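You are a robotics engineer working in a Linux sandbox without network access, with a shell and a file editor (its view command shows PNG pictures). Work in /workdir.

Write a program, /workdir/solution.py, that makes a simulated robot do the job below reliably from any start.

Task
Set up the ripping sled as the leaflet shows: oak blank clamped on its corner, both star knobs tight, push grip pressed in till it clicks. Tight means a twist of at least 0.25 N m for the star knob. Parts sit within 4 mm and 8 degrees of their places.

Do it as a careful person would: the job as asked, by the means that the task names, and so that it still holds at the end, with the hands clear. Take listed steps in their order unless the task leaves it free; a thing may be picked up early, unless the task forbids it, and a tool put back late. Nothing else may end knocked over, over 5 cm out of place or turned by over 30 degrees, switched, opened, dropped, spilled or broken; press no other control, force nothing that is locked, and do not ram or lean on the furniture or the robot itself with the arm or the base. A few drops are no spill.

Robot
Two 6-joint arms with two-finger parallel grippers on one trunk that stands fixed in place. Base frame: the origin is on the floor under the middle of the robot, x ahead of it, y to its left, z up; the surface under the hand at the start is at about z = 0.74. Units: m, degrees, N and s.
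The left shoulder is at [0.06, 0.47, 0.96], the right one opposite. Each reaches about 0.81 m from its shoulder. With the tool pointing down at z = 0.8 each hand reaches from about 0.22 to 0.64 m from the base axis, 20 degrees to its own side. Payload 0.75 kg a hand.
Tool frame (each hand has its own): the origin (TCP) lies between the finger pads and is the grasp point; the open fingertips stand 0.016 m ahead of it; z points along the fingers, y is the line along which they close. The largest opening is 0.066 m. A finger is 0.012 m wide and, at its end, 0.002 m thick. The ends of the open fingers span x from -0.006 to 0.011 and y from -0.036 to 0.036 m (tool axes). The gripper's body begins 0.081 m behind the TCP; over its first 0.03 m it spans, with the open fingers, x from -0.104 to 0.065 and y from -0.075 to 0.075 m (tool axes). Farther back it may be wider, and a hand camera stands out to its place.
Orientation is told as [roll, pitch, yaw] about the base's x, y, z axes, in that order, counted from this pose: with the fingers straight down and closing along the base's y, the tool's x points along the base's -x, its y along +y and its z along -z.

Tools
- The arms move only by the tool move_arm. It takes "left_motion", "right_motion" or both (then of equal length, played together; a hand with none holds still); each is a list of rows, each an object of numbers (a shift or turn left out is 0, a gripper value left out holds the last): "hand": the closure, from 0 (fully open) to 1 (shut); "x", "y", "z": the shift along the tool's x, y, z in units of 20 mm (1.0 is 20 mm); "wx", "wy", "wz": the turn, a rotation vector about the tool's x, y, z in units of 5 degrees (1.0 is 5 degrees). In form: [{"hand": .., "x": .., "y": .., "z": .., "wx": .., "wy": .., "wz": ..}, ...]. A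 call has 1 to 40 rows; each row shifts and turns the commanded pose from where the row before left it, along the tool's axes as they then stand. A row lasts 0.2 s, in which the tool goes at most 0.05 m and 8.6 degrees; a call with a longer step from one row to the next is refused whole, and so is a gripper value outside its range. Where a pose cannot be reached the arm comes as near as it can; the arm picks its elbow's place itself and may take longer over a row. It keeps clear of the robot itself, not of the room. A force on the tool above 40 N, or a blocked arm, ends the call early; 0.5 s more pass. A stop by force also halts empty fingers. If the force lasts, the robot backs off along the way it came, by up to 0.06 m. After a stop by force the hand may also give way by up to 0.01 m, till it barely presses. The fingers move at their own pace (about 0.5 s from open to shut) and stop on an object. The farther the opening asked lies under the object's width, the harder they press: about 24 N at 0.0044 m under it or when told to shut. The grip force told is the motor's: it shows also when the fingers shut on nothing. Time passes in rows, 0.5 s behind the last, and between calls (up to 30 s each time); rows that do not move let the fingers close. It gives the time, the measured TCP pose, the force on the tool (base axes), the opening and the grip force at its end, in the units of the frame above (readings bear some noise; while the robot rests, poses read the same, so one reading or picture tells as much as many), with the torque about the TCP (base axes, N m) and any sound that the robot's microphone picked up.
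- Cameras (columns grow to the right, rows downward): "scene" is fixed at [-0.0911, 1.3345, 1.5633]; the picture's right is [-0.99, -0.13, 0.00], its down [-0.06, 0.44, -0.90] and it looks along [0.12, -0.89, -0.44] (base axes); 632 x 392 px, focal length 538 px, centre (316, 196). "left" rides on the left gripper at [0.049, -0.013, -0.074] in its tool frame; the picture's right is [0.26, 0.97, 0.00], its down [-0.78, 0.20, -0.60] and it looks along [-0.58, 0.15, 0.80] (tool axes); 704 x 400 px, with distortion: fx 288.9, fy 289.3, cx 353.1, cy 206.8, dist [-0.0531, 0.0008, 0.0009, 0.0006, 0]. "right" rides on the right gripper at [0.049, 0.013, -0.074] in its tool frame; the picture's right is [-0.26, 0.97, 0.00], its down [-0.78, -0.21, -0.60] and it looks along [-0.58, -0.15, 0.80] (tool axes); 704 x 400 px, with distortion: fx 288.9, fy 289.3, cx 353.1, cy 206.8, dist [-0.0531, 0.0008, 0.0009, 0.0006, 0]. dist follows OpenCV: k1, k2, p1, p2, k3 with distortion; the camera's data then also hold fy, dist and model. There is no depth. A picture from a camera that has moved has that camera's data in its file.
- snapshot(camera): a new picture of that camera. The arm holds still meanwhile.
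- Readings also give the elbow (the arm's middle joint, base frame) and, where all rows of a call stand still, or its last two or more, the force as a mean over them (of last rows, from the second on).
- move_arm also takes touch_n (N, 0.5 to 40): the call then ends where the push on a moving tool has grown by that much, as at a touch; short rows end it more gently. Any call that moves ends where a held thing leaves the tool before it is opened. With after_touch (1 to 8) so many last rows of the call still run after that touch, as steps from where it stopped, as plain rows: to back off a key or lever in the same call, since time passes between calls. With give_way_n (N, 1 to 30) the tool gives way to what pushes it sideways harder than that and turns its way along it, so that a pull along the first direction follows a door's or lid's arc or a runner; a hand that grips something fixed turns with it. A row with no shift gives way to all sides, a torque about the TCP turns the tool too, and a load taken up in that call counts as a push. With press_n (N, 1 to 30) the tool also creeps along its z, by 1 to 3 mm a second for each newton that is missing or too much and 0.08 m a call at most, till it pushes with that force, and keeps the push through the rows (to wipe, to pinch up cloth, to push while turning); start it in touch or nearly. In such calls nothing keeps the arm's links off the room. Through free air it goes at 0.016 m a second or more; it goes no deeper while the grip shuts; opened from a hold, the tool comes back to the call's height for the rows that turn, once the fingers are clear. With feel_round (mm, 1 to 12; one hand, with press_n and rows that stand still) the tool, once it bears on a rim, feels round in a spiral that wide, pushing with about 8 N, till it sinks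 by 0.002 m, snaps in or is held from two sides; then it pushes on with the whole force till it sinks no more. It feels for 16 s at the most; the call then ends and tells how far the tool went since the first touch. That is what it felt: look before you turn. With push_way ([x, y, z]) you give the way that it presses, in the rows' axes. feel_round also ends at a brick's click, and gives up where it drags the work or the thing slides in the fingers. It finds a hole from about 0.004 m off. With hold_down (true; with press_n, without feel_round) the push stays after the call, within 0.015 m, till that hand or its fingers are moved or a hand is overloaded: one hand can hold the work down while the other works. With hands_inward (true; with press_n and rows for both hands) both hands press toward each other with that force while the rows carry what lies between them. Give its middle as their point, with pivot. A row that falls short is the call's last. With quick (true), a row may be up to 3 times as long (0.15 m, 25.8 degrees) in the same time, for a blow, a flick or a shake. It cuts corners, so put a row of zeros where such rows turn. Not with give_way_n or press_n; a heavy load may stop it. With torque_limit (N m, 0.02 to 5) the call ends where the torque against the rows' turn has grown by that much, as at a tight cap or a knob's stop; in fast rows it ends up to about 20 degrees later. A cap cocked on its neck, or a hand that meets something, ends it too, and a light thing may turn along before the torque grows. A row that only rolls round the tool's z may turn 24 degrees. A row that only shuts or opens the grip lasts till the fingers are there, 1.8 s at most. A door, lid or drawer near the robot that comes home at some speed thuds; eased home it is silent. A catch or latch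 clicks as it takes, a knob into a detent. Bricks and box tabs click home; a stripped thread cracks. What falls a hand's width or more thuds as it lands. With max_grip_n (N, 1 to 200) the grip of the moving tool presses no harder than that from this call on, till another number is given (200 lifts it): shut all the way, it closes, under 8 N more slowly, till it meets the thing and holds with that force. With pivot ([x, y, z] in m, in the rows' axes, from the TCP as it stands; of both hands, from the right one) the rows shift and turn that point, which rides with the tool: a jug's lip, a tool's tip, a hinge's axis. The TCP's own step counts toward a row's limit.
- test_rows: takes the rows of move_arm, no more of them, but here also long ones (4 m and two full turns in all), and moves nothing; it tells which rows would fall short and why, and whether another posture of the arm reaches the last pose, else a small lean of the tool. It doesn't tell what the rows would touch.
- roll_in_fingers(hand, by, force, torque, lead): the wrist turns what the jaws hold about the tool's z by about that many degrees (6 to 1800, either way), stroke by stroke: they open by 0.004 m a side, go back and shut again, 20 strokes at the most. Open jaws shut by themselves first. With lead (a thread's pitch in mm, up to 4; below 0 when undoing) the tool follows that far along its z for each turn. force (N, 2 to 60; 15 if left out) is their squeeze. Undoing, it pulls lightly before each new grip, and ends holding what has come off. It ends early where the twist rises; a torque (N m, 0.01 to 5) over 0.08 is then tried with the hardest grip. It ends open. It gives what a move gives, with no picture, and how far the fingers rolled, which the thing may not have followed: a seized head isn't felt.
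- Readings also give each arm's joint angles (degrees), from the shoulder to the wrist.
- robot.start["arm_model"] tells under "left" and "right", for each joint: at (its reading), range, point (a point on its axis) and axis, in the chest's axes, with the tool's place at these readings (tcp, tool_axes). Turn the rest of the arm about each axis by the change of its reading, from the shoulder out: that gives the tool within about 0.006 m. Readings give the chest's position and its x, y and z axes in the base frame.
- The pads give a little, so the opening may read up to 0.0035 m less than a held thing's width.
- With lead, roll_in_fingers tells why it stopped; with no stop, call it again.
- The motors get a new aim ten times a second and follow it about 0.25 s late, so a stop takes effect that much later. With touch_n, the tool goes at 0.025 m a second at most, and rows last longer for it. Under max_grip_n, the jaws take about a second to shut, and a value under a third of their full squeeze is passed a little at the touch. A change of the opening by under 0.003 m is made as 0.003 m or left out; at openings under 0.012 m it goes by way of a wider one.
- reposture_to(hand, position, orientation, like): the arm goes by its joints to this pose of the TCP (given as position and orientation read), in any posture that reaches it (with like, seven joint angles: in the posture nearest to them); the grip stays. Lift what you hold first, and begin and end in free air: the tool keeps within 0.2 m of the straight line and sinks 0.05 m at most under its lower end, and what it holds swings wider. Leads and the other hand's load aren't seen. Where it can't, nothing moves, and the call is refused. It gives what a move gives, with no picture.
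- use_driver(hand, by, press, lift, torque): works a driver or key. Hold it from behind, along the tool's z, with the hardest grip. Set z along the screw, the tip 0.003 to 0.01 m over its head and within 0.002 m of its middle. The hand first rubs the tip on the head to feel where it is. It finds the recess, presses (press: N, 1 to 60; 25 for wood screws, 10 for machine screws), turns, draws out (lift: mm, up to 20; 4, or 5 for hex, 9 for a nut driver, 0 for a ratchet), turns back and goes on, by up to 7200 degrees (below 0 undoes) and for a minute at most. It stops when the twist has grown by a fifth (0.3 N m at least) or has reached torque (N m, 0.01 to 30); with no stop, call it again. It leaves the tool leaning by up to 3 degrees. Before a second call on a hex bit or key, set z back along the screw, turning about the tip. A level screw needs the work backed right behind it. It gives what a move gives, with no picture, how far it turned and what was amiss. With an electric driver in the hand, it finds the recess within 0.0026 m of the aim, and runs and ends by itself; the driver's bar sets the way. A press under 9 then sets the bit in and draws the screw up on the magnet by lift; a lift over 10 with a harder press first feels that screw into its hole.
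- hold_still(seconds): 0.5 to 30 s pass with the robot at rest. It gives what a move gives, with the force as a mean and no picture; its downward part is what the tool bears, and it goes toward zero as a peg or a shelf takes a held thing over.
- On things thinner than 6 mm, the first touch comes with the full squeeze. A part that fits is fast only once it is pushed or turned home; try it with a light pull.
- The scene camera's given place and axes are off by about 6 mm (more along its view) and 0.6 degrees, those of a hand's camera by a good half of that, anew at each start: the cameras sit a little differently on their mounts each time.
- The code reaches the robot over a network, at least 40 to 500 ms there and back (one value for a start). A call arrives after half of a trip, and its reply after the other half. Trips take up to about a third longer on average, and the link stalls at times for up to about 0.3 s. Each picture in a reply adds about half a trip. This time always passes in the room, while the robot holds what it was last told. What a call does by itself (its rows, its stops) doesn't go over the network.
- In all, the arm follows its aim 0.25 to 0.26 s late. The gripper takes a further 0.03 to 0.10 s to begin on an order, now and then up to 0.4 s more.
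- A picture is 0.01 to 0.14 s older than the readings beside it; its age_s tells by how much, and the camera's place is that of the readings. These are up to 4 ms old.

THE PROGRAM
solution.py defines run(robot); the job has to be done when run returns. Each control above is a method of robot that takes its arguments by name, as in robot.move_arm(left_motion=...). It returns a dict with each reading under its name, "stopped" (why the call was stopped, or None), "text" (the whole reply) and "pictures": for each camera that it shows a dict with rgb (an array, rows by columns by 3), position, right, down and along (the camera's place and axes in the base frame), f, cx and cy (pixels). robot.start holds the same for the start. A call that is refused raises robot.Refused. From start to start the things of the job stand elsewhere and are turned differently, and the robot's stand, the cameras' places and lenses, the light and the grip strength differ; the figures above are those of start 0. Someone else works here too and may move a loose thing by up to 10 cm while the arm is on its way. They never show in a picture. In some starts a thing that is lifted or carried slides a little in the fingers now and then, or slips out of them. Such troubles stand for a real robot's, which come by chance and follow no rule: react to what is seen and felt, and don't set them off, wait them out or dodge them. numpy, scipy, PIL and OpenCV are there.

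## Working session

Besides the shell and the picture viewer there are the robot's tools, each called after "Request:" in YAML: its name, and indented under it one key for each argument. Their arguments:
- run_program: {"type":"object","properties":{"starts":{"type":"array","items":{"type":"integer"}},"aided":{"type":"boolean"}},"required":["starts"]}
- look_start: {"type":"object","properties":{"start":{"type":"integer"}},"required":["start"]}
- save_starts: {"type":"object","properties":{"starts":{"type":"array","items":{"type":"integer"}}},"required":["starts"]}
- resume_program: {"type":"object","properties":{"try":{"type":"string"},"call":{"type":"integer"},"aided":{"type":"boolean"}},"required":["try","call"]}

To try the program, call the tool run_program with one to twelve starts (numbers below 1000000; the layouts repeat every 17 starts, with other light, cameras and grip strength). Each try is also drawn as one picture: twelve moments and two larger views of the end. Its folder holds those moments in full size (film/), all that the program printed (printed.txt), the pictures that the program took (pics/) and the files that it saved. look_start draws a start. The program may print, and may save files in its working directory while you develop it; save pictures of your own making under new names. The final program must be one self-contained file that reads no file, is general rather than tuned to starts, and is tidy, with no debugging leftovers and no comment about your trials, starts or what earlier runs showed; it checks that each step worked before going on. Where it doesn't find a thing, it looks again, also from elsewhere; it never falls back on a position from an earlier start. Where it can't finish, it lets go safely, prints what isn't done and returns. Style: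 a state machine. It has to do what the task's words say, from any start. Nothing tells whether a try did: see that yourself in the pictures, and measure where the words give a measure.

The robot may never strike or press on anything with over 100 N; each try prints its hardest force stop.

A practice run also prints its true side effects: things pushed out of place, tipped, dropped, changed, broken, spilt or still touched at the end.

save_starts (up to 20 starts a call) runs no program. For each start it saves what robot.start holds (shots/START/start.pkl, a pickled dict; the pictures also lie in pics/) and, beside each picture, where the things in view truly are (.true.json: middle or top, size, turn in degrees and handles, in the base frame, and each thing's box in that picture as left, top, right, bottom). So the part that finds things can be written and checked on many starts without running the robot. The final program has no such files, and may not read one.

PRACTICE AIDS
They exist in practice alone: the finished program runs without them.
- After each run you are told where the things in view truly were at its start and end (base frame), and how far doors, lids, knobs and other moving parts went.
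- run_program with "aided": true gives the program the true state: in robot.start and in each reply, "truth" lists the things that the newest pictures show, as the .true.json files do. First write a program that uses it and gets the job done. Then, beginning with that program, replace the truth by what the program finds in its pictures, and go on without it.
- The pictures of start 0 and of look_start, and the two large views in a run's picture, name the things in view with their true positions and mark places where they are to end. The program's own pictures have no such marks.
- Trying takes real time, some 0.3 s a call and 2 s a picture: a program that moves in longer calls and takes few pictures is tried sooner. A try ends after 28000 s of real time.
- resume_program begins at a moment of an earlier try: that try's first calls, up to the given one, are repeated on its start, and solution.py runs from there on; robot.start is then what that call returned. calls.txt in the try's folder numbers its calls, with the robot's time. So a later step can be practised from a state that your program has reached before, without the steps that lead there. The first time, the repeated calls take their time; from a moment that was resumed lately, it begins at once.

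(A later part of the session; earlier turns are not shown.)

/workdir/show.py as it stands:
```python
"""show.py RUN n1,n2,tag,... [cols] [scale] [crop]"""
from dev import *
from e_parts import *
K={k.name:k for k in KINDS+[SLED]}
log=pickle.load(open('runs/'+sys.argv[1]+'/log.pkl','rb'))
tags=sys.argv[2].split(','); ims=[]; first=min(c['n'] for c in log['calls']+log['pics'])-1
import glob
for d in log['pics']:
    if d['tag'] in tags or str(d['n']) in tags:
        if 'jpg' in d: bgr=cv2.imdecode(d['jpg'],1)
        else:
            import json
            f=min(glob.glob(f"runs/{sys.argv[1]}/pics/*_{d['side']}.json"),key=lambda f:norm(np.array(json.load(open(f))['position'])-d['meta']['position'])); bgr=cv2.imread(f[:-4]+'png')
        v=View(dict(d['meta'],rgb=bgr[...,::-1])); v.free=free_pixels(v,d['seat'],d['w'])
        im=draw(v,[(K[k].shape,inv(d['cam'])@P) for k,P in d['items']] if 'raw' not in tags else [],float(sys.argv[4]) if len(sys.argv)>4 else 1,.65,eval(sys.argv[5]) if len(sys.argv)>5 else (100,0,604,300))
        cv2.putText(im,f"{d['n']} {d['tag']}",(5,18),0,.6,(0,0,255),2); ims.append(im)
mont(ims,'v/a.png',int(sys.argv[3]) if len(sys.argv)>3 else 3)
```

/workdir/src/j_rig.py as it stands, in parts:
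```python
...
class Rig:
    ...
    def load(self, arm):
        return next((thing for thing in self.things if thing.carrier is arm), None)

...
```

Request:
run_program:
  starts: [0,1,3,4,5,6]
  aided: true

```text
start 0: the program ran to its end; ended at 4069 s after 1836 calls; force stops 0; side effects: none; picture: runs/023_start0/film.png
truly, at the start (base frame, m): vee block middle [0.354, 0.306, 0.755], turned 127.0 degrees; end stop middle [0.27, 0.108, 0.766], turned -84.0 degrees; heel post middle [0.305, -0.371, 0.777], turned 108.0 degrees; clamp bar middle [0.601, 0.106, 0.748], turned 57.0 degrees; washer middle [0.272, -0.31, 0.753], turned -90.0 degrees; vee block middle [0.407, 0.209, 0.755], turned 29.0 degrees; end stop middle [0.309, 0.393, 0.766], turned -140.0 degrees; heel post middle [0.547, -0.241, 0.777], turned -81.0 degrees; clamp bar middle [0.589, 0.21, 0.748], turned -169.0 degrees; washer middle [0.328, -0.31, 0.753], turned -90.0 degrees; short oak blank middle [0.328, -0.055, 0.755], turned -88.0 degrees; star knob middle [0.494, -0.236, 0.751], turned -93.0 degrees; star knob middle [0.608, -0.154, 0.751], turned 36.0 degrees; push grip middle [0.364, -0.303, 0.755], turned 150.0 degrees; ripping sled middle [0.442, -0.025, 0.79], turned -90.0 degrees; rubber ring middle [0.488, 0.382, 0.744], turned -90.0 degrees
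truly, at the end (base frame, m): vee block middle [0.41, 0.044, 0.768], turned -89.0 degrees; end stop middle [0.41, -0.156, 0.773], turned -90.0 degrees; heel post middle [0.485, 0.045, 0.785], turned -40.0 degrees; clamp bar middle [0.447, -0.095, 0.822], turned -92.0 degrees; vee block middle [0.413, -0.096, 0.775], turned 91.0 degrees; end stop middle [0.41, 0.103, 0.773], turned 89.0 degrees; heel post middle [0.485, -0.096, 0.785], turned -7.0 degrees; clamp bar middle [0.448, 0.043, 0.82], turned -86.0 degrees; washer middle [0.451, 0.044, 0.829], turned -176.0 degrees; short oak blank middle [0.417, -0.029, 0.795], turned -86.0 degrees; star knob middle [0.465, -0.164, 0.772], turned 49.0 degrees; star knob middle [0.452, -0.095, 0.843], turned 62.0 degrees; push grip middle [0.48, -0.026, 0.787], turned -171.0 degrees; rubber ring middle [0.488, 0.45, 0.744], turned -90.0 degrees; rubber ring middle [0.488, 0.382, 0.744], turned -90.0 degrees; rubber ring middle [0.488, 0.518, 0.744], turned -90.0 degrees
Not done: star knob, star knob (the star knob isn't where it was)
[159] TROUBLE test drop
[189] TROUBLE test drop
[233]    SLID end stop 0.80 119 [ 3.5  0.4  6.3  0.3  8.6 -0.7] [0.58, 0.7, 0.8, 0.69]
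[252]    NOT IN [ 3.7 -1.3  6.2] [-0.5 -5.  -2.8]
[256]    SLID end stop 0.72 131 [ 3.   1.1  5.4 -2.4 14.8 -0.6] [0.54, 0.62, 0.72, 0.6]
[287] TROUBLE the end stop isn't where it was
[368] TROUBLE a end stop isn't to be found
[480] TROUBLE test drop
[585] TROUBLE test drop
[620] TROUBLE test drop
[630] TROUBLE the heel post isn't where it was
[735] TROUBLE a heel post isn't to be found
[965] TROUBLE test drop
[986] TROUBLE test drop
[1053] TROUBLE test drop
[1171] TROUBLE a star knob isn't to be found
[1203] TROUBLE test drop
[1329]    SLID star knob 0.58 228 [-9.3  0.3 -9.1  1.1 32.5 -0.1] [0.47, 0.58, 0.57, 0.47]
[1331]    SLID star knob 0.59 146 [-12.5   0.4 -10.6   0.5  -9.   -2.7] [0.35, 0.59, 0.4, 0.35]
[1397] TROUBLE the star knob isn't where it was
[1451]    SLID star knob 0.56 181 [-2.3 -0.1  4.3  2.9  5.   4.4] [0.38, 0.56, 0.47, 0.44]
[1502] TROUBLE the star knob isn't where it was
[1601] TROUBLE a star knob isn't to be found
[1644] TROUBLE the star knob isn't where it was
[1696] TROUBLE the star knob isn't where it was
[1718] TROUBLE the star knob isn't where it was
[1740] TROUBLE the star knob isn't where it was
[1835] TROUBLE the star knob isn't where it was
[1836] END cpu 1034 t 4069

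start 1: the program ran to its end; ended at 1659 s after 845 calls; force stops 0; side effects: none; picture: runs/023_start1/film.png
truly, at the start (base frame, m): vee block middle [0.322, 0.223, 0.755], turned 28.0 degrees; end stop middle [0.659, 0.033, 0.766], turned 42.0 degrees; heel post middle [0.664, -0.232, 0.777], turned -154.0 degrees; clamp bar middle [0.644, 0.099, 0.748], turned -117.0 degrees; vee block middle [0.342, 0.369, 0.755], turned 88.0 degrees; end stop middle [0.438, 0.259, 0.766], turned 153.0 degrees; heel post middle [0.431, -0.191, 0.777], turned 36.0 degrees; clamp bar middle [0.495, 0.272, 0.748], turned 17.0 degrees; washer middle [0.378, -0.26, 0.753], turned -90.0 degrees; short oak blank middle [0.33, -0.013, 0.755], turned -74.0 degrees; star knob middle [0.646, -0.046, 0.751], turned 11.0 degrees; star knob middle [0.538, -0.178, 0.751], turned -15.0 degrees; push grip middle [0.688, -0.155, 0.755], turned -26.0 degrees; ripping sled middle [0.492, 0.025, 0.79], turned -90.0 degrees; rubber ring middle [0.538, 0.432, 0.744], turned -90.0 degrees; rubber ring middle [0.602, 0.432, 0.744], turned -90.0 degrees
truly, at the end (base frame, m): vee block middle [0.46, 0.095, 0.768], turned -90.0 degrees; end stop middle [0.459, -0.104, 0.773], turned 90.0 degrees; heel post middle [0.535, -0.045, 0.785], turned -138.0 degrees; clamp bar middle [0.644, 0.099, 0.748], turned -117.0 degrees; vee block middle [0.46, -0.045, 0.768], turned -90.0 degrees; end stop middle [0.459, 0.154, 0.773], turned -90.0 degrees; heel post middle [0.379, -0.09, 0.751], turned 16.0 degrees; washer middle [0.378, -0.26, 0.753], turned -90.0 degrees; short oak blank middle [0.352, 0.043, 0.767], turned -24.0 degrees; star knob middle [0.341, 0.148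, 0.751], turned 1.0 degrees; star knob middle [0.538, -0.178, 0.751], turned -15.0 degrees; push grip middle [0.53, 0.025, 0.787], turned -133.0 degrees; rubber ring middle [0.538, 0.432, 0.744], turned -90.0 degrees; rubber ring middle [0.538, 0.5, 0.744], turned -90.0 degrees; rubber ring middle [0.602, 0.432, 0.744], turned -90.0 degrees; rubber ring middle [0.602, 0.5, 0.744], turned -90.0 degrees
Not done: heel post, blank, clamp bar, clamp bar, washer, washer, star knob, star knob (a heel post isn't to be found)
[75] TROUBLE test drop
[122] TROUBLE test drop
[128] TROUBLE the vee block isn't in its seat
[147] TROUBLE test drop
[153] TROUBLE the vee block isn't in its seat
[231] TROUBLE test drop
[433] TROUBLE test drop
[545] TROUBLE a heel post isn't to be found
[577] TROUBLE test drop
[603] TROUBLE the heel post isn't where it was
[699] TROUBLE a heel post isn't to be found
[725] TROUBLE the heel post isn't where it was
[842] TROUBLE a heel post isn't to be found
[845] END cpu 413 t 1659

start 3: the program ran to its end; ended at 3162 s after 1589 calls; force stops 0; side effects: none; picture: runs/023_start3/film.png
truly, at the start (base frame, m): vee block middle [0.506, 0.344, 0.755], turned 71.0 degrees; end stop middle [0.383, 0.112, 0.766], turned -74.0 degrees; heel post middle [0.474, -0.408, 0.777], turned 2.0 degrees; clamp bar middle [0.531, 0.258, 0.748], turned -52.0 degrees; washer middle [0.382, -0.362, 0.753], turned -85.0 degrees; vee block middle [0.471, 0.132, 0.755], turned -92.0 degrees; end stop middle [0.417, 0.19, 0.766], turned 136.0 degrees; heel post middle [0.356, -0.137, 0.777], turned 100.0 degrees; clamp bar middle [0.656, 0.204, 0.748], turned -57.0 degrees; washer middle [0.434, -0.362, 0.753], turned -95.0 degrees;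 short oak blank middle [0.416, -0.169, 0.755], turned -84.0 degrees; star knob middle [0.571, -0.287, 0.751], turned -95.0 degrees; star knob middle [0.498, -0.302, 0.751], turned 48.0 degrees; push grip middle [0.713, -0.283, 0.755], turned -21.0 degrees; ripping sled middle [0.542, -0.075, 0.79], turned -90.0 degrees; rubber ring middle [0.588, 0.332, 0.744], turned -90.0 degrees
truly, at the end (base frame, m): vee block middle [0.507, -0.006, 0.768], turned -91.0 degrees; end stop middle [0.508, 0.053, 0.773], turned -91.0 degrees; heel post middle [0.579, -0.149, 0.785], turned -88.0 degrees; clamp bar middle [0.544, -0.008, 0.818], turned -92.0 degrees; washer middle [0.544, -0.148, 0.827], turned 64.0 degrees; vee block middle [0.503, -0.147, 0.768], turned 89.0 degrees; end stop middle [0.502, -0.206, 0.773], turned -92.0 degrees; heel post middle [0.582, -0.009, 0.785], turned -140.0 degrees; clamp bar middle [0.54, -0.147, 0.818], turned 89.0 degrees; washer middle [0.548, -0.007, 0.827], turned 67.0 degrees; short oak blank middle [0.505, -0.078, 0.79], turned 89.0 degrees; star knob middle [0.545, -0.147, 0.84], turned 90.0 degrees; star knob middle [0.545, -0.048, 0.775], turned -33.0 degrees; push grip middle [0.575, -0.078, 0.787], turned 66.0 degrees; rubber ring middle [0.588, 0.468, 0.744], turned -90.0 degrees; rubber ring middle [0.588, 0.4, 0.744], turned -90.0 degrees
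Not done: star knob (the star knob isn't where it was)
[77] TROUBLE test drop
[142] TROUBLE test drop
[214]    NOT IN [ 1.4 -1.9 13. ] [ 0.6  0.8 -1. ]
[221] TROUBLE test drop
[231] TROUBLE the end stop isn't where it was
[260] TROUBLE test drop
[270] TROUBLE the end stop isn't in its seat
[289] TROUBLE the fingers missed the end stop
[298] TROUBLE the end stop isn't where it was
[463] TROUBLE test drop
[533]    SLID push grip 0.74 135 [-0.3  0.3  0.2  0.1 23.6 -0.2] [0.59, 0.74, 0.62, 0.44]
[533]    NOT IN [ 8.5  1.1 10.5] [ 0.9 23.9 -0.7]
[613] TROUBLE test drop
[623] TROUBLE the heel post isn't where it was
[669] TROUBLE test drop
[771] TROUBLE a heel post isn't to be found
[900] TROUBLE test drop
[991] TROUBLE test drop
[1022] TROUBLE test drop
[1120] TROUBLE test drop
[1340]    TWIST 0.09 after 49.73 in all 1952.06
[1372]    TWIST 0.10 after 49.01 in all 2014.05
[1403]    TWIST 0.57 after 4.90 in all 2232.55
[1418] TROUBLE test drop
[1434] TROUBLE the star knob isn't where it was
[1450] TROUBLE the star knob isn't where it was
[1466] TROUBLE the star knob isn't where it was
[1482] TROUBLE the star knob isn't where it was
[1498] TROUBLE the star knob isn't where it was
[1514] TROUBLE the star knob isn't where it was
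[1530] TROUBLE the star knob isn't where it was
[1546] TROUBLE the star knob isn't where it was
[1572] TROUBLE the star knob isn't where it was
[1588] TROUBLE the star knob isn't where it was
[1589] END cpu 577 t 3162

start 4: the program ran to its end; ended at 1013 s after 375 calls; force stops 0; side effects: none; picture: runs/023_start4/film.png
truly, at the start (base frame, m): vee block middle [0.32, 0.198, 0.755], turned -120.0 degrees; end stop middle [0.707, 0.245, 0.766], turned 21.0 degrees; heel post middle [0.637, -0.006, 0.777], turned 116.0 degrees; clamp bar middle [0.412, 0.313, 0.748], turned 14.0 degrees; washer middle [0.319, -0.261, 0.753], turned -84.0 degrees; vee block middle [0.511, 0.252, 0.755], turned 51.0 degrees; end stop middle [0.327, 0.335, 0.766], turned 13.0 degrees; heel post middle [0.516, -0.174, 0.777], turned 18.0 degrees; clamp bar middle [0.629, 0.363, 0.748], turned -97.0 degrees; washer middle [0.377, -0.258, 0.753], turned -88.0 degrees; short oak blank middle [0.31, 0.004, 0.755], turned 82.0 degrees; star knob middle [0.605, -0.172, 0.751], turned -137.0 degrees; star knob middle [0.625, 0.077, 0.751], turned -82.0 degrees; push grip middle [0.389, -0.188, 0.755], turned -110.0 degrees; rubber ring middle [0.538, 0.432, 0.744], turned -90.0 degrees; rubber ring middle [0.602, 0.432, 0.744], turned -90.0 degrees
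truly, at the end (base frame, m): vee block middle [0.51, -0.181, 0.758], turned -56.0 degrees; end stop middle [0.707, 0.245, 0.766], turned 21.0 degrees; heel post middle [0.637, -0.006, 0.777], turned 116.0 degrees; clamp bar middle [0.412, 0.313, 0.748], turned 14.0 degrees; vee block middle [0.46, 0.095, 0.768], turned -90.0 degrees; end stop middle [0.327, 0.335, 0.766], turned 13.0 degrees; heel post middle [0.549, -0.211, 0.751], turned 55.0 degrees; clamp bar middle [0.629, 0.363, 0.748], turned -97.0 degrees; washer middle [0.377, -0.258, 0.753], turned -88.0 degrees; short oak blank middle [0.31, 0.004, 0.755], turned 82.0 degrees; star knob middle [0.605, -0.172, 0.751], turned -137.0 degrees; star knob middle [0.625, 0.077, 0.751], turned -82.0 degrees; push grip middle [0.389, -0.188, 0.755], turned -110.0 degrees; rubber ring middle [0.538, 0.432, 0.744], turned -90.0 degrees; rubber ring middle [0.538, 0.5, 0.744], turned -90.0 degrees; rubber ring middle [0.538, 0.568, 0.744], turned -90.0 degrees
Not done: vee block, end stop, end stop, push grip, heel post, heel post, blank, clamp bar, clamp bar, washer, washer, star knob, star knob (a vee block isn't to be found)
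[103] TROUBLE test drop
[113] TROUBLE the vee block isn't where it was
[213] TROUBLE a vee block isn't to be found
[281] TROUBLE a vee block isn't to be found
[372] TROUBLE a vee block isn't to be found
[375] END cpu 314 t 1013

start 5: the program ran to its end; ended at 3325 s after 1631 calls; force stops 0; side effects: none; picture: runs/023_start5/film.png
truly, at the start (base frame, m): vee block middle [0.42, 0.288, 0.755], turned -92.0 degrees; end stop middle [0.63, 0.143, 0.766], turned 128.0 degrees; heel post middle [0.643, -0.132, 0.777], turned -36.0 degrees; clamp bar middle [0.535, 0.123, 0.748], turned 67.0 degrees; washer middle [0.322, -0.36, 0.753], turned -90.0 degrees; vee block middle [0.319, 0.221, 0.755], turned -48.0 degrees; end stop middle [0.414, 0.218, 0.766], turned -13.0 degrees; heel post middle [0.395, -0.276, 0.777], turned 38.0 degrees; clamp bar middle [0.632, 0.224, 0.748], turned -93.0 degrees; washer middle [0.37, -0.358, 0.753], turned -94.0 degrees; short oak blank middle [0.318, -0.071, 0.755], turned -96.0 degrees; star knob middle [0.322, -0.29, 0.751], turned 118.0 degrees; star knob middle [0.573, -0.28, 0.751], turned 8.0 degrees; push grip middle [0.631, 0.004, 0.755], turned 16.0 degrees; ripping sled middle [0.492, -0.075, 0.79], turned -90.0 degrees; rubber ring middle [0.538, 0.332, 0.744], turned -90.0 degrees
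truly, at the end (base frame, m): vee block middle [0.459, -0.009, 0.768], turned 89.0 degrees; end stop middle [0.455, -0.208, 0.773], turned -91.0 degrees; heel post middle [0.534, -0.011, 0.785], turned -81.0 degrees; clamp bar middle [0.494, -0.15, 0.818], turned -92.0 degrees; washer middle [0.498, -0.15, 0.827], turned -113.0 degrees; vee block middle [0.456, -0.149, 0.768], turned -91.0 degrees; end stop middle [0.46, 0.05, 0.773], turned 88.0 degrees; heel post middle [0.532, -0.151, 0.785], turned 97.0 degrees; clamp bar middle [0.497, -0.01, 0.818], turned -90.0 degrees; short oak blank middle [0.458, -0.079, 0.79], turned -91.0 degrees; star knob middle [0.287, -0.262, 0.751], turned -44.0 degrees; star knob middle [0.5, -0.01, 0.84], turned -20.0 degrees; push grip middle [0.527, -0.08, 0.787], turned 140.0 degrees; rubber ring middle [0.538, 0.332, 0.744], turned -90.0 degrees; rubber ring middle [0.602, 0.4, 0.744], turned -90.0 degrees; rubber ring middle [0.602, 0.332, 0.744], turned -90.0 degrees
Not done: star knob (a star knob isn't to be found)
[74] TROUBLE test drop
[84] TROUBLE the vee block isn't where it was
[124]    SLID vee block 0.86 70 [ 4.6 -0.3 -0.4  0.9 11.3  2. ] [0.69, 0.82, 0.62, 0.86]
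[171] TROUBLE test drop
[181] TROUBLE the end stop isn't in its seat
[260] TROUBLE test drop
[522] TROUBLE stopped in row 7 (left hand): the held thing left the tool; the commanded pose is now the measured one
[687] TROUBLE test drop
[792] TROUBLE a star knob isn't to be found
[896] TROUBLE a star knob isn't to be found
[1224]    TWIST 0.09 after 49.43 in all 2014.79
[1271]    TWIST 0.53 after 5.87 in all 2200.50
[1277] TROUBLE the star knob isn't where it was
[1397] TROUBLE a star knob isn't to be found
[1517] TROUBLE a star knob isn't to be found
[1628] TROUBLE a star knob isn't to be found
[1631] END cpu 822 t 3325

start 6: the program ran to its end; ended at 2226 s after 1105 calls; force stops 0; side effects: none; picture: runs/023_start6/film.png
truly, at the start (base frame, m): vee block middle [0.378, 0.324, 0.755], turned -131.0 degrees; end stop middle [0.394, 0.247, 0.766], turned 39.0 degrees; heel post middle [0.351, -0.091, 0.777], turned 126.0 degrees; clamp bar middle [0.499, 0.379, 0.748], turned 43.0 degrees; washer middle [0.329, -0.159, 0.753], turned -88.0 degrees; vee block middle [0.399, 0.474, 0.755], turned 52.0 degrees; end stop middle [0.691, 0.221, 0.766], turned -140.0 degrees; heel post middle [0.625, -0.156, 0.777], turned 156.0 degrees; clamp bar middle [0.606, 0.103, 0.748], turned -14.0 degrees; washer middle [0.374, -0.16, 0.753], turned -90.0 degrees; short oak blank middle [0.334, 0.091, 0.755], turned 111.0 degrees; star knob middle [0.418, -0.077, 0.751], turned -86.0 degrees; star knob middle [0.619, -0.078, 0.751], turned 4.0 degrees; push grip middle [0.463, -0.205, 0.76], turned -44.0 degrees; ripping sled middle [0.492, 0.125, 0.79], turned -90.0 degrees
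truly, at the end (base frame, m): vee block middle [0.458, 0.194, 0.768], turned 89.0 degrees; end stop middle [0.459, 0.253, 0.773], turned 89.0 degrees; heel post middle [0.534, 0.193, 0.785], turned 154.0 degrees; clamp bar middle [0.496, 0.194, 0.818], turned -91.0 degrees; washer middle [0.501, 0.193, 0.827], turned -10.0 degrees; vee block middle [0.456, 0.053, 0.768], turned 89.0 degrees; heel post middle [0.532, 0.052, 0.785], turned -177.0 degrees; clamp bar middle [0.494, 0.054, 0.818], turned -91.0 degrees; short oak blank middle [0.457, 0.122, 0.79], turned 89.0 degrees; star knob middle [0.422, -0.127, 0.751], turned 36.0 degrees; star knob middle [0.526, -0.113, 0.751], turned -97.0 degrees; push grip middle [0.527, 0.123, 0.787], turned 168.0 degrees; rubber ring middle [0.538, 0.532, 0.744], turned -90.0 degrees; rubber ring middle [0.538, 0.6, 0.744], turned -90.0 degrees; rubber ring middle [0.602, 0.532, 0.744], turned -90.0 degrees; rubber ring middle [0.538, 0.668, 0.744], turned -90.0 degrees
Not done: star knob, star knob (a star knob isn't to be found)
[73] TROUBLE test drop
[102] TROUBLE test drop
[129] TROUBLE stopped in row 31 (left hand): the held thing left the tool; the commanded pose is now the measured one
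[139] TROUBLE the vee block isn't where it was
[169]    SLID vee block 0.78 127 [  2.    0.2  14.7  -0.4 -19.9  -0.1] [0.28, 0.77, 0.5, 0.78]
[314] TROUBLE test drop
[351] TROUBLE test drop
[555] TROUBLE test drop
[613] TROUBLE test drop
[642] TROUBLE test drop
[777] TROUBLE test drop
[897] TROUBLE a star knob isn't to be found
[1007] TROUBLE a star knob isn't to be found
[1035] TROUBLE test drop
[1102] TROUBLE a star knob isn't to be found
[1105] END cpu 574 t 2226
```

```bash
cd /workdir; F="CHAOS|TROUBLE|suspect|examined|PLAN|DONE|HEARD|locate|askew|SEATED|SEEK|grip "; for s in 4 1; do echo "=== $s"; grep -E "$F" runs/023_start$s/log.txt | sed -E 's/ +/ /g; s/\[ /[/g; s/ \]/]/g' | cut -c1-150 | awk '/CHAOS/{c=14} /TROUBLE/{if(c<8)c=8} c>0{print; c--}' ; done | grep -v "test drop" | head -150
```

```text
=== 4
[103] CHAOS hover vee block [463.2 -40.8 870.9]
[109] SEATED? vee block 0.25 215 [-0.4 2.2 -0.1 -0.1 -0.4 0.2] free 0.37 [1. 1.2 -0.4 -5.9 -4.1 0.1]
[113] SEATED? vee block 0.24 584 [-1. 2.3 -0.4 -0.3 -0.1 -0.] free 0.32 [0. -0.8 -7.1 -6.9 -3.8 0.7]
[113] TROUBLE the vee block isn't where it was
[115] SEEK t 247
[123] suspect 0.51 [444.7 82.4 795.9] lying 2
[131] examined False 0.34 [444.2 93.7 791.1] lying 3 up [-0.2 -0.1 -1.]
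[131] examined True 0.38 [437.6 111.2 796.7] lying 3 up [-0.1 0.1 -1.]
[139] examined False 0.00 [0. 0. 14.9] lying 0 up [0. 0. 1.]
[139] examined True 0.00 [0. 0. 14.9] lying 0 up [0. 0. 1.]
[147] suspect 0.63 [646. 388.6 773.] lying 2
[147] suspect 0.49 [655. 409.6 762.5] lying 1
[154] examined False 0.22 [669.3 422.6 766.1] lying 1 up [-1. 0. 0.2]
[213] TROUBLE a vee block isn't to be found
[215] SEEK t 544
[230] examined False 0.00 [0. 0. 14.9] lying 0 up [0. 0. 1.]
[230] examined True 0.00 [0. 0. 14.9] lying 0 up [0. 0. 1.]
[238] suspect 0.55 [646.8 374.3 768.9] lying 2
[245] examined False 0.00 [0. 0. 14.9] lying 0 up [0. 0. 1.]
[245] examined True 0.00 [0. 0. 14.9] lying 0 up [0. 0. 1.]
[281] TROUBLE a vee block isn't to be found
[283] SEEK t 742
[291] suspect 0.50 [447.3 65.7 802.] lying 2
[291] suspect 0.42 [493.9 -154.2 819.3] lying 3
[299] examined False 0.39 [454.5 94.1 791.] lying 3 up [-0.1 -0. -1.]
[299] examined True 0.45 [445.4 94.2 796.1] lying 3 up [0.1 -0. -1.]
[307] examined False 0.27 [499.5 -184. 807.7] lying 3 up [-0.1 0.1 -1.]
[307] examined True 0.29 [502.3 -180.8 779.7] lying 1 up [0.9 -0.2 0.4]
[372] TROUBLE a vee block isn't to be found
=== 1
[75] CHAOS hover star knob [347.1 151.1 805.1]
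[77] SEEK t 155
[85] suspect 0.78 [346.8 151.1 752.8] lying 0
[85] suspect 0.60 [213.4 153.7 760.3] lying 2
[85] suspect 0.54 [442.5 179.9 763.1] lying 2
[85] suspect 0.48 [417. 75.2 765.8] lying 1
[85] suspect 0.44 [417.4 149.3 764.] lying 1
[92] examined False 0.48 [349.8 149. 752.7] lying 0 up [-0.3 -0. 0.9]
[92] examined True 0.48 [349.8 149. 752.7] lying 0 up [-0.3 -0. 0.9]
[99] examined False 0.28 [239.8 121.8 747.6] lying 1 up [-0.9 -0.1 0.4]
[99] examined True 0.34 [194.9 184.3 754.8] lying 2 up [0.9 0.4 -0.1]
[106] examined False 0.33 [346.7 145.5 752.6] lying 1 up [-0.6 -0.1 0.8]
[106] examined True 0.64 [421.4 76.7 755.5] lying 2 up [-0.7 -0.2 -0.6]
[122] CHAOS hover vee block [462.3 102.1 827.6]
[128] SEATED? vee block 0.41 217 [0.8 -0.7 0.1 0.1 0.6 1.7] free 0.72 [2.4 -2.8 7.3 -0.1 0.4 -0.2]
[128] TROUBLE the vee block isn't in its seat
[130] PLAN vee block [463. 102.1 775.3] left tilt 0 > 0 pad [0. 0. 15.] cost 0.41 to [465.6 99.3 753.1]
[133] locate vee block 0.72 248 [0. -0. 0. -0. 0. -0.1]
[136] locate vee block 0.71 496 [0. 0.1 0.1 -0.1 -0. 0.]
[141] grip 35.00 of 36.00 tool moved [-0.1 -0.2 -0.3 -0.2 0.2 0.1]
[147] CHAOS enter vee block [463.5 100.1 826.5]
[153] SEATED? vee block 0.48 217 [2. -1.9 0.3 0.1 0.7 1.7] free 0.73 [2.4 -1.3 6.3 1.4 2.9 -0.3]
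[153] TROUBLE the vee block isn't in its seat
[155] PLAN vee block [462.4 101. 774.3] left tilt 3 > 6 pad [0. 0. 15.] cost 0.67 to [465.5 99.4 753.1]
[158] locate vee block 0.79 248 [1.1 0.2 -0.2 0. 0. -0.1]
[161] locate vee block 0.71 496 [-0. -0. 0.3 -0. 0.2 0.1]
[166] grip 35.00 of 36.00 tool moved [0.4 0.5 -0.5 0. -0.3 -0.4]
[190] SEATED? vee block 0.68 224 [-0.2 -0.1 0.1 -0.5 0.3 0.] free 0.71 [-0.5 -0.8 0.3 -2.2 0.7 -0.2]
[190] DONE vee block
[190] PLAN vee block [345.2 372.7 755.2] left tilt 30 > 30 pad [-15. 0. 19.] cost 3.87 to [466.9 -40.8 753.1]
[193] locate vee block 0.73 248 [-0.4 0.2 -0.6 -0. 0. -0.3]
[196] locate vee block 0.67 435 [0.3 0.1 0.2 0. 0.2 -0.]
[202] grip 34.80 of 36.00 tool moved [1. 1. -0.1 -0.4 0.8 0.1]
[231] CHAOS hover end stop [443.9 258.6 816.2]
[233] SEEK t 433
[240] suspect 0.82 [442.2 260.3 766.5] lying 0
[247] examined False 0.80 [442.4 260.3 765.9] lying 0 up [0. -0. 1.]
[247] PLAN end stop [442.4 260.3 765.9] left tilt 0 > 0 pad [0. 0. 26.] cost 0.00 to [465.4 158.1 747.1]
[250] locate end stop 0.81 183 [-0.2 0.2 -0.3 0.2 0. -0.5]
[253] locate end stop 0.74 366 [-0.1 -0.1 -0.4 0.3 0. -0.1]
[257] grip 14.90 of 16.00 tool moved [0.5 -1.6 0.4 0.5 -0.2 -0.]
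[279] SEATED? end stop 0.76 161 [0.7 -0.1 0.1 -0.1 -0.3 1.1] free 0.75 [2. 0.2 1.2 0.2 -1.5 1.6]
[279] DONE end stop
[279] PLAN end stop [665.4 38.7 766.3] left tilt 48 ~ 48 pad [0. 0. 44.] cost 7.96 to [350. -175. 740.1]
[282] locate end stop 0.82 183 [0.2 0.7 -0.1 0.1 0. -0.4]
[285] locate end stop 0.76 366 [-0.3 -0.1 -0.4 -0.1 0. -0.4]
[433] CHAOS hover heel post [366.4 -73.7 885.]
[435] SEEK t 741
[442] suspect 0.56 [385.4 -86.5 751.7] lying 1
[449] examined False 0.54 [385.6 -86.5 750.6] lying 1 up [-1. 0. -0.]
[449] examined True 0.55 [385.5 -86.6 750.9] lying 1 up [-1. 0.1 -0.]
[456] examined False 0.51 [385.5 -86.7 751.9] lying 1 up [-1. 0. -0.]
[456] examined True 0.51 [385.5 -86.7 751.9] lying 1 up [-1. 0. -0.]
[464] suspect 0.44 [495.1 -523.2 778.5] lying 0
[464] suspect 0.44 [615.9 -450.6 777.8] lying 0
[464] suspect 0.43 [520.7 -505.8 750.2] lying 1
[472] examined False 0.00 [0. 0. 37.4] lying 0 up [0. 0. 1.]
[472] examined True 0.00 [0. 0. 37.4] lying 0 up [0. 0. 1.]
[479] examined False 0.00 [0. 0. 37.4] lying 0 up [0. 0. 1.]
[545] TROUBLE a heel post isn't to be found
[547] SEEK t 983
[554] suspect 0.53 [384.9 -87.1 753.5] lying 1
[561] examined False 0.52 [385.6 -86.8 751.3] lying 1 up [-1. -0. -0.]
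[561] examined True 0.52 [385.6 -86.9 751.3] lying 1 up [-1. -0.3 -0.]
[561] PLAN blank [336.4 -9.6 754.6] left tilt 0 ~ 0 pad [0. 0. 0.] cost 5.02 to [350. 200. 755.1]
[567] locate blank 0.76 347 [0.4 0.2 -0.2 -0.1 0. 0.]
[570] locate blank 0.71 571 [-0. -0.1 -0.3 -0.1 0.3 -0.]
[577] CHAOS hover blank [358.7 49.6 818.8]
[579] SEEK t 1054
[586] suspect 0.81 [358.6 46.2 766.4] lying 0
[586] suspect 0.71 [309.6 67. 760.2] lying 0
[586] suspect 0.66 [286.6 76.8 757.6] lying 0
[586] suspect 0.64 [418.1 20.8 773.1] lying 0
[586] suspect 0.60 [447.4 8.1 776.] lying 0
[586] suspect 0.48 [494.5 -12.1 784.] lying 0
[593] examined False 0.81 [358.9 46.3 766.9] lying 0 up [0.1 -0.1 1.]
[593] PLAN heel post [385.6 -86.9 751.3] right tilt 43 ~ 48 pad [-0. 0. 28.] cost 11.42 to [325. -25. 740.1]
[597] askew 0.43 0.51 [0.9 0.1 -1.2 -1.9 3.1 0.]
[597] locate heel post 0.51 250 [0.9 0.1 -1.2 -1.9 3.1 0.]
[597] PLAN heel post [385.7 -85.5 748.] right tilt 3 ~ 0 pad [0. 0. 28.] cost 13.91 to [350. -187.4 751.1]
[603] TROUBLE the heel post isn't where it was
[605] SEEK t 1116
[612] suspect 0.48 [386.4 -86.1 749.] lying 1
[619] examined False 0.48 [386.2 -86.4 750.3] lying 1 up [-1. -0. -0.]
[619] examined True 0.48 [386.2 -86.4 750.3] lying 1 up [-1. -0. -0.]
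[626] examined False 0.52 [386.1 -86.4 750.4] lying 1 up [-1. -0. -0.]
[626] examined True 0.52 [386.1 -86.4 750.4] lying 1 up [-1. -0. -0.]
[634] suspect 0.49 [386.3 -86.4 749.9] lying 1
[699] TROUBLE a heel post isn't to be found
[701] SEEK t 1321
[708] suspect 0.47 [385.9 -86.6 750.8] lying 1
[715] examined False 0.46 [386.1 -86.4 750.3] lying 1 up [-1. -0. -0.]
[715] examined True 0.46 [386.1 -86.4 750.3] lying 1 up [-1. -0. -0.]
[722] examined False 0.52 [386.1 -86.2 750.1] lying 1 up [-1. 0. -0.]
[722] examined True 0.52 [386.1 -86.2 750.1] lying 1 up [-1. 0. -0.]
[722] PLAN heel post [386.1 -86.2 750.1] right tilt 43 ~ 48 pad [0. 0. 28.] cost 11.78 to [325. -25. 740.1]
[725] TROUBLE the heel post isn't where it was
[727] SEEK t 1388
[734] suspect 0.46 [386.5 -86.2 749.1] lying 1
[734] suspect 0.49 [496. -53.4 821.1] lying 0
[741] examined False 0.47 [386.2 -86.4 750.3] lying 1 up [-1. -0. -0.]
[741] examined True 0.47 [386.2 -86.4 750.3] lying 1 up [-1. -0. -0.]
[748] examined False 0.29 [513.1 -50.5 813.] lying 0 up [0. 0.1 1.]
[748] examined True 0.29 [513.1 -50.5 813.] lying 0 up [0. 0.1 1.]
[842] TROUBLE a heel post isn't to be found
```

```bash
cd /workdir && cat > t26.py <<'EOF'
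"""t26.py RUN name a b : truth of things with that name at pictures a..b"""
import pickle,sys
l=pickle.load(open(f'/workdir/runs/{sys.argv[1]}/log.pkl','rb')); last=None
for d in l['pics']:
    if int(sys.argv[3])<=d['n']<=int(sys.argv[4]):
        t=d['truth']; t=t['things'] if isinstance(t,dict) else t
        s=[(x.get('centre'),x.get('tilt'),x.get('yaw')) for x in t or [] if sys.argv[2] in x['name']]
        print(d['n'],d['side'],d['tag'],s)
EOF
./py t26.py 023_start1 knob 77 106; ./py t26.py 023_start4 vee 104 140;  ./py show.py 023_start1 81,83,85,88,90,92,445,447,449 3 1 "(0,0,704,400)"
```

```text
81 left  [([0.341, 0.148, 0.751], 0, 1.0), ([0.538, -0.178, 0.751], 0, -15.0)]
83 left  [([0.341, 0.148, 0.751], 0, 1.0), ([0.538, -0.178, 0.751], 0, -15.0)]
85 left  [([0.341, 0.148, 0.751], 0, 1.0), ([0.538, -0.178, 0.751], 0, -15.0)]
88 left  [([0.341, 0.148, 0.751], 0, 1.0), ([0.538, -0.178, 0.751], 0, -15.0)]
90 left  [([0.341, 0.148, 0.751], 0, 1.0), ([0.538, -0.178, 0.751], 0, -15.0)]
92 left examine [([0.341, 0.148, 0.751], 0, 1.0), ([0.538, -0.178, 0.751], 0, -15.0)]
95 left  [([0.341, 0.148, 0.751], 0, 1.0), ([0.538, -0.178, 0.751], 0, -15.0)]
97 left  [([0.341, 0.148, 0.751], 0, 1.0), ([0.538, -0.178, 0.751], 0, -15.0)]
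99 left examine [([0.341, 0.148, 0.751], 0, 1.0), ([0.538, -0.178, 0.751], 0, -15.0)]
102 left  [([0.341, 0.148, 0.751], 0, 1.0), ([0.538, -0.178, 0.751], 0, -15.0)]
104 left  [([0.341, 0.148, 0.751], 0, 1.0), ([0.538, -0.178, 0.751], 0, -15.0), ([0.665, 0.432, 0.757], 0, -79.0)]
106 left examine [([0.341, 0.148, 0.751], 0, 1.0), ([0.538, -0.178, 0.751], 0, -15.0)]
109 left seated [([0.51, -0.181, 0.758], 90, -56.0), ([0.46, 0.095, 0.768], 0, -90.0)]
111 left  [([0.51, -0.181, 0.758], 90, -56.0), ([0.46, 0.095, 0.768], 0, -90.0)]
113 left seated [([0.51, -0.181, 0.758], 90, -56.0), ([0.46, 0.095, 0.768], 0, -90.0)]
119 right  [([0.51, -0.181, 0.758], 90, -56.0), ([0.46, 0.095, 0.768], 0, -90.0)]
121 right  [([0.51, -0.181, 0.758], 90, -56.0), ([0.46, 0.095, 0.768], 0, -90.0)]
123 right  [([0.51, -0.181, 0.758], 90, -56.0), ([0.46, 0.095, 0.768], 0, -90.0)]
127 left  [([0.51, -0.181, 0.758], 90, -56.0), ([0.46, 0.095, 0.768], 0, -90.0)]
129 left  [([0.51, -0.181, 0.758], 90, -56.0), ([0.46, 0.095, 0.768], 0, -90.0)]
131 left examine [([0.51, -0.181, 0.758], 90, -56.0), ([0.46, 0.095, 0.768], 0, -90.0)]
135 right  [([0.51, -0.181, 0.758], 90, -56.0), ([0.46, 0.095, 0.768], 0, -90.0)]
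137 right  [([0.51, -0.181, 0.758], 90, -56.0), ([0.46, 0.095, 0.768], 0, -90.0)]
139 right examine [([0.51, -0.181, 0.758], 90, -56.0), ([0.46, 0.095, 0.768], 0, -90.0)]
```

View /workdir/v/a.png

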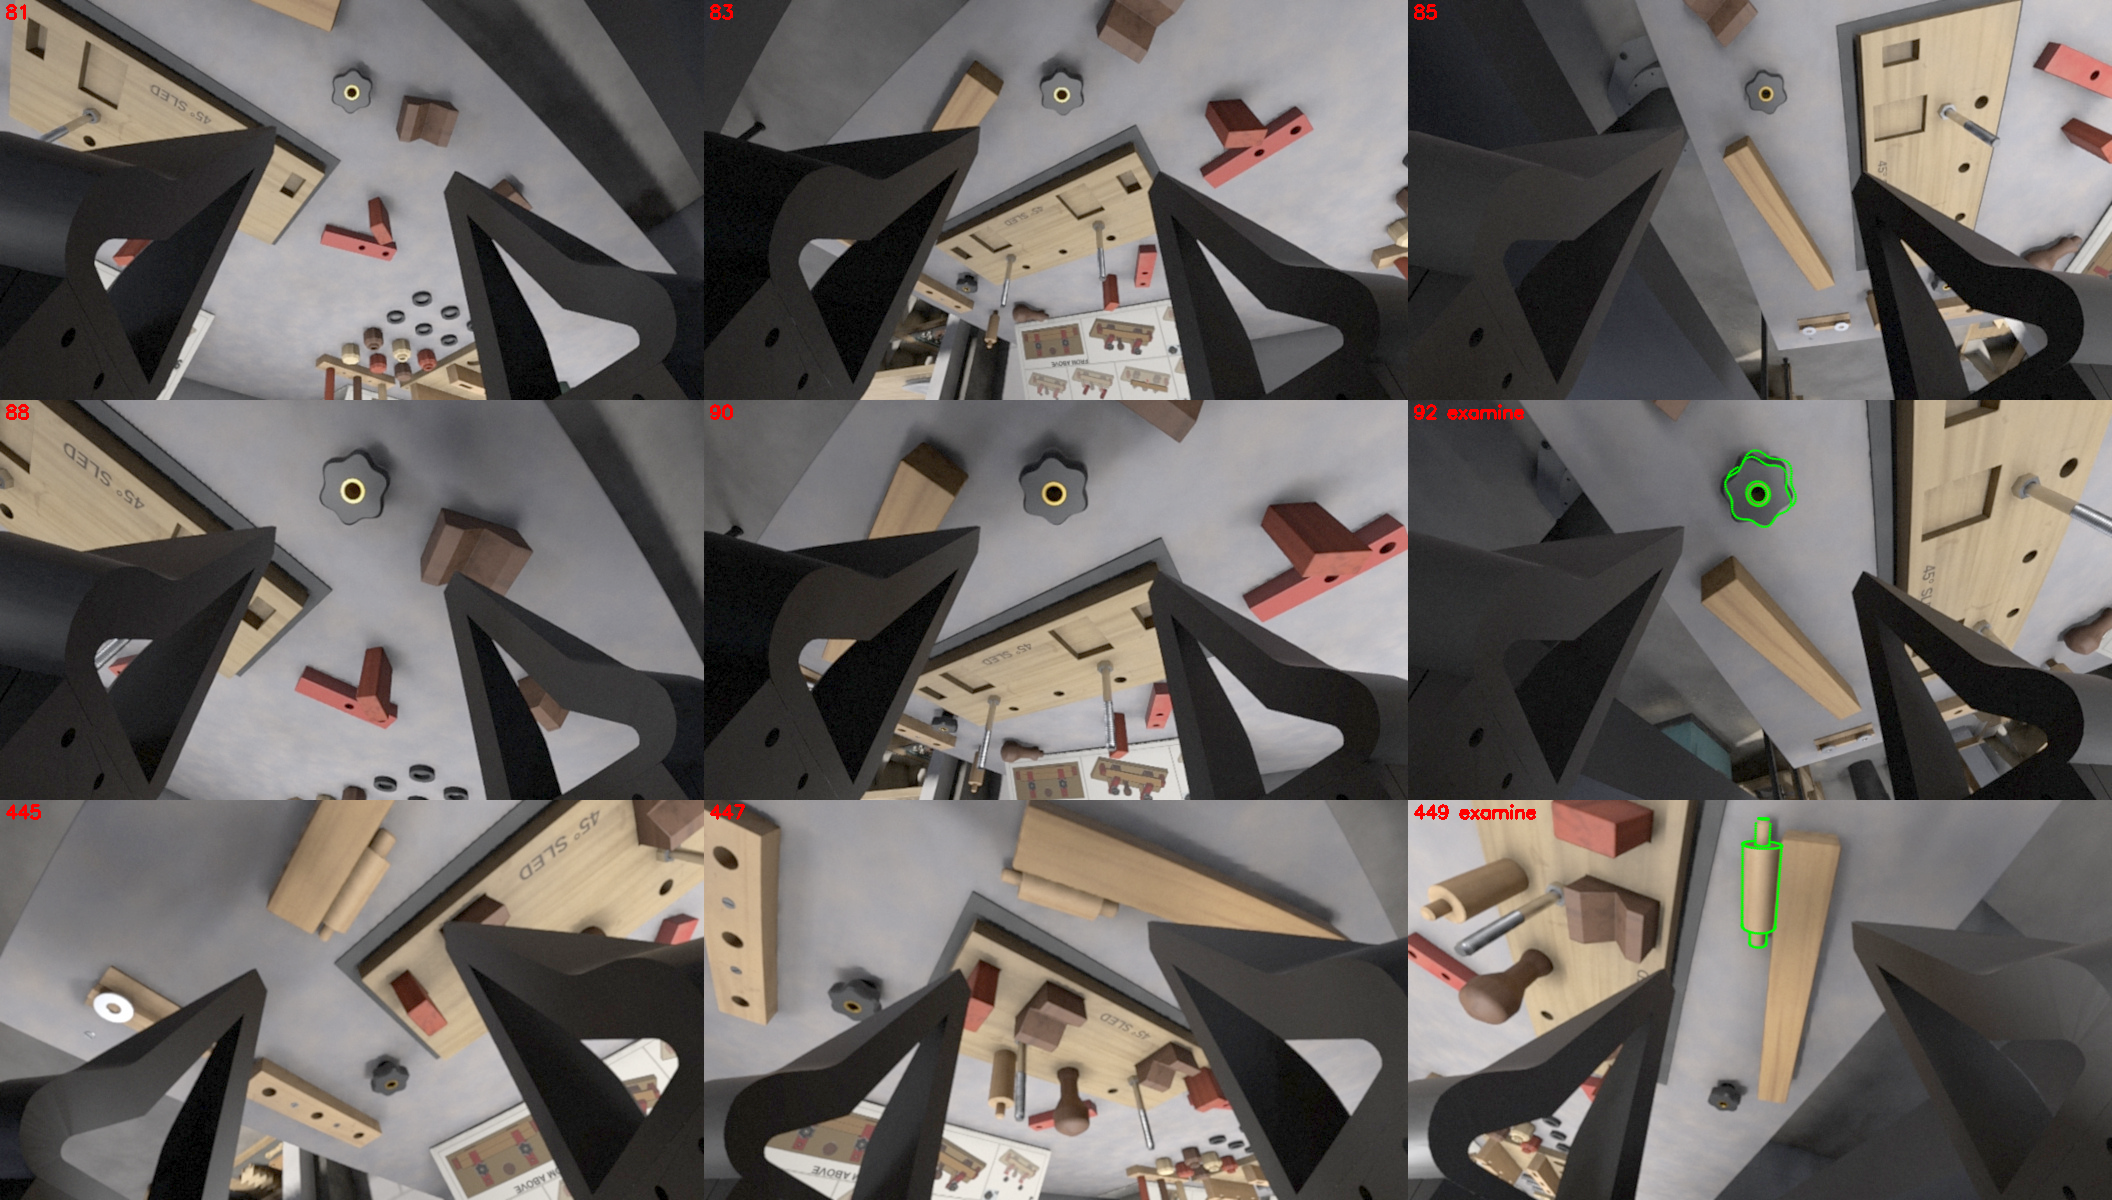

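```bash
cd /workdir && cat > sk.sh <<'EOF'
#!/bin/bash
F="CHAOS|TROUBLE|suspect|examined|PLAN|DONE|HEARD|locate|askew|SEATED|SEEK|grip |SLID|NOT IN"
grep -E "$F" runs/$1/log.txt | sed -E 's/ +/ /g; s/\[ /[/g; s/ \]/]/g' | awk -v a=${2:-0} -v b=${3:-99999} '{n=substr($1,2)+0; if(n>=a&&n<=b) print}' | grep -v "test drop\|SEEK" | awk '/suspect/{s++; if(s>3) next} !/suspect/{s=0} {print}' | cut -c1-${W:-135}
EOF
chmod +x sk.sh; ./sk.sh 023_start1 596 604; echo; ./sk.sh 023_start0 159 420; ./py t26.py 023_start0 stop 280 300 | tail -2
```

```text
[597] askew 0.43 0.51 [0.9 0.1 -1.2 -1.9 3.1 0.]
[597] locate heel post 0.51 250 [0.9 0.1 -1.2 -1.9 3.1 0.]
[597] PLAN heel post [385.7 -85.5 748.] right tilt 3 ~ 0 pad [0. 0. 28.] cost 13.91 to [350. -187.4 751.1]
[600] askew 0.41 0.50 [1.9 0.8 0.2 -0.9 3.2 0.1]
[600] locate heel post 0.50 250 [1.9 0.8 0.2 -0.9 3.2 0.1]
[603] askew 0.44 0.47 [0.8 0.3 0.1 -0.3 2.9 0.]
[603] locate heel post 0.44 482 [0.8 0.2 0.8 0.7 0.4 0.]
[603] TROUBLE the heel post isn't where it was

[159] CHAOS hover end stop [408.7 203. 868.4]
[168] suspect 0.77 [530.4 166.5 753.8] lying 2
[168] suspect 0.42 [561.3 236.1 768.9] lying 2
[175] examined False 0.75 [530.3 166.5 755.] lying 2 up [-1. 0. -0.]
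[175] PLAN end stop [266. 108.5 765.9] right tilt 12 > 12 pad [0. -0. 25.7] cost 0.38 to [407.4 -151.8 746.5]
[179] locate end stop 0.83 183 [0.1 -0.7 -0.6 -0.1 -0.1 1.4]
[182] locate end stop 0.78 324 [0.1 -0.1 -0.6 -0.2 -0.1 -0.6]
[185] grip 29.00 of 30.00 tool moved [-1.5 -0.9 -0.7 -0.1 -0. 0.6]
[188] HEARD thud
[189] CHAOS hover end stop [403.2 -77.4 893.8]
[205] examined False 0.00 [0. 0. 25.9] lying 0 up [0. 0. 1.]
[205] examined True 0.00 [0. 0. 25.9] lying 0 up [0. 0. 1.]
[213] suspect 0.73 [615.2 21.1 748.] lying 1
[213] suspect 0.63 [573. 173.4 759.7] lying 1
[213] suspect 0.57 [555.7 198.7 763.8] lying 2
[220] examined False 0.76 [615.7 20.9 747.7] lying 1 up [-0. 1. 0.]
[220] PLAN end stop [530.3 166.5 755.] left tilt 48 > 42 pad [0. 0. 25.7] cost 5.17 to [405.7 106.2 798.2]
[223] locate end stop 0.68 183 [0.1 0.3 1. 0.8 0. 0.1]
[226] locate end stop 0.69 366 [0.4 -0.2 -0.1 -0.3 -0.2 -0.1]
[230] grip 15.10 of 16.00 tool moved [0. -0.4 0.5 0.3 0.2 0.1]
[233] SLID end stop 0.80 119 [3.5 0.4 6.3 0.3 8.6 -0.7] [0.58, 0.7, 0.8, 0.69]
[233] PLAN end stop [412.7 106.9 839.5] left tilt 42 > 34 pad [-6. -0.5 22.7] cost 1.10 to [405. 106.4 798.2]
[252] NOT IN [3.7 -1.3 6.2] [-0.5 -5. -2.8]
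[256] SLID end stop 0.72 131 [3. 1.1 5.4 -2.4 14.8 -0.6] [0.54, 0.62, 0.72, 0.6]
[256] PLAN end stop [411.7 106.3 840.4] left tilt 39 > 24 pad [-11. -2.3 20.2] cost 0.58 to [404.6 105.9 798.2]
[283] SEATED? end stop 0.38 113 [-0.5 -0. -0. 0.1 0. -1.3] free 0.56 [12.1 -0.1 0.4 -3.9 0.9 1.4]
[287] SEATED? end stop 0.26 386 [0.3 0.3 0.1 -0.1 -0.3 -2.3] free 0.36 [10.8 0.9 1.7 -0.4 6.7 -2.]
[287] TROUBLE the end stop isn't where it was
[296] suspect 0.49 [393.8 113.7 765.5] lying 1
[303] examined False 0.36 [394.9 106.9 769.5] lying 2 up [-1. 0. -0.2]
[303] examined True 0.43 [392.6 107.1 776.2] lying 2 up [0.8 -0. 0.6]
[310] examined False 0.33 [390.9 106.1 772.7] lying 2 up [-1. 0. -0.]
[310] examined True 0.42 [390.4 114.3 780.7] lying 1 up [0.2 1. -0.]
[318] suspect 0.62 [673.4 449.4 753.3] lying 1
[318] suspect 0.53 [644.7 553.5 744.4] lying 1
[318] suspect 0.58 [611. 526.5 751.6] lying 2
[326] examined False 0.32 [675.1 458.4 767.1] lying 0 up [0.1 -0. 1.]
[326] examined True 0.32 [675.1 458.4 767.1] lying 0 up [0.1 -0. 1.]
[333] examined False 0.28 [615.9 525.5 758.6] lying 2 up [-1. 0. -0.1]
[333] examined True 0.28 [615.9 525.5 758.6] lying 2 up [-1. 0. -0.1]
[368] suspect 0.45 [671.4 463.1 749.] lying 1
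[368] TROUBLE a end stop isn't to be found
[378] suspect 0.47 [396.7 106.1 768.4] lying 2
[385] examined False 0.42 [394.2 114.4 773.8] lying 1 up [0.1 1. -0.]
[385] examined True 0.69 [396.9 106.5 772.8] lying 2 up [0.8 0. -0.5]
[385] PLAN end stop [396.9 106.5 772.8] left tilt 22 > 36 pad [0. -0. 25.7] cost 1.89 to [404.8 106.1 798.2]
[388] askew 0.00 0.67 [5. 1. -1.6 0.8 -4.8 0.6]
[388] locate end stop 0.67 183 [5. 1. -1.6 0.8 -4.8 0.6]
[391] askew 0.00 0.61 [-4.3 -0.8 2.5 -1.3 4.6 -1.]
[391] locate end stop 0.61 366 [-4.3 -0.8 2.5 -1.3 4.6 -1.]
[393] grip 15.10 of 16.00 tool moved [-0.5 0.5 -1. -0.1 -0.2 -0.]
[417] SEATED? end stop 0.65 148 [0.2 0.2 0.1 -0.4 -0.3 1.7] free 0.77 [-1.3 1.6 -10.6 1.4 -0.1 -1.8]
[417] DONE end stop
[417] PLAN end stop [615.7 20.9 747.7] left tilt 41 ~ 48 pad [0. 0. 26.] cost 10.03 to [275. 100. 739.5]
[420] locate end stop 0.77 141 [0.2 -0.2 -0.4 -0.1 -0.2 -0.]
296 left  [([0.619, 0.018, 0.748], 90, -58.0), ([0.402, 0.104, 0.774], 58, -90.0)]
299 left  [([0.619, 0.018, 0.748], 90, -58.0), ([0.402, 0.104, 0.774], 58, -90.0)]
```

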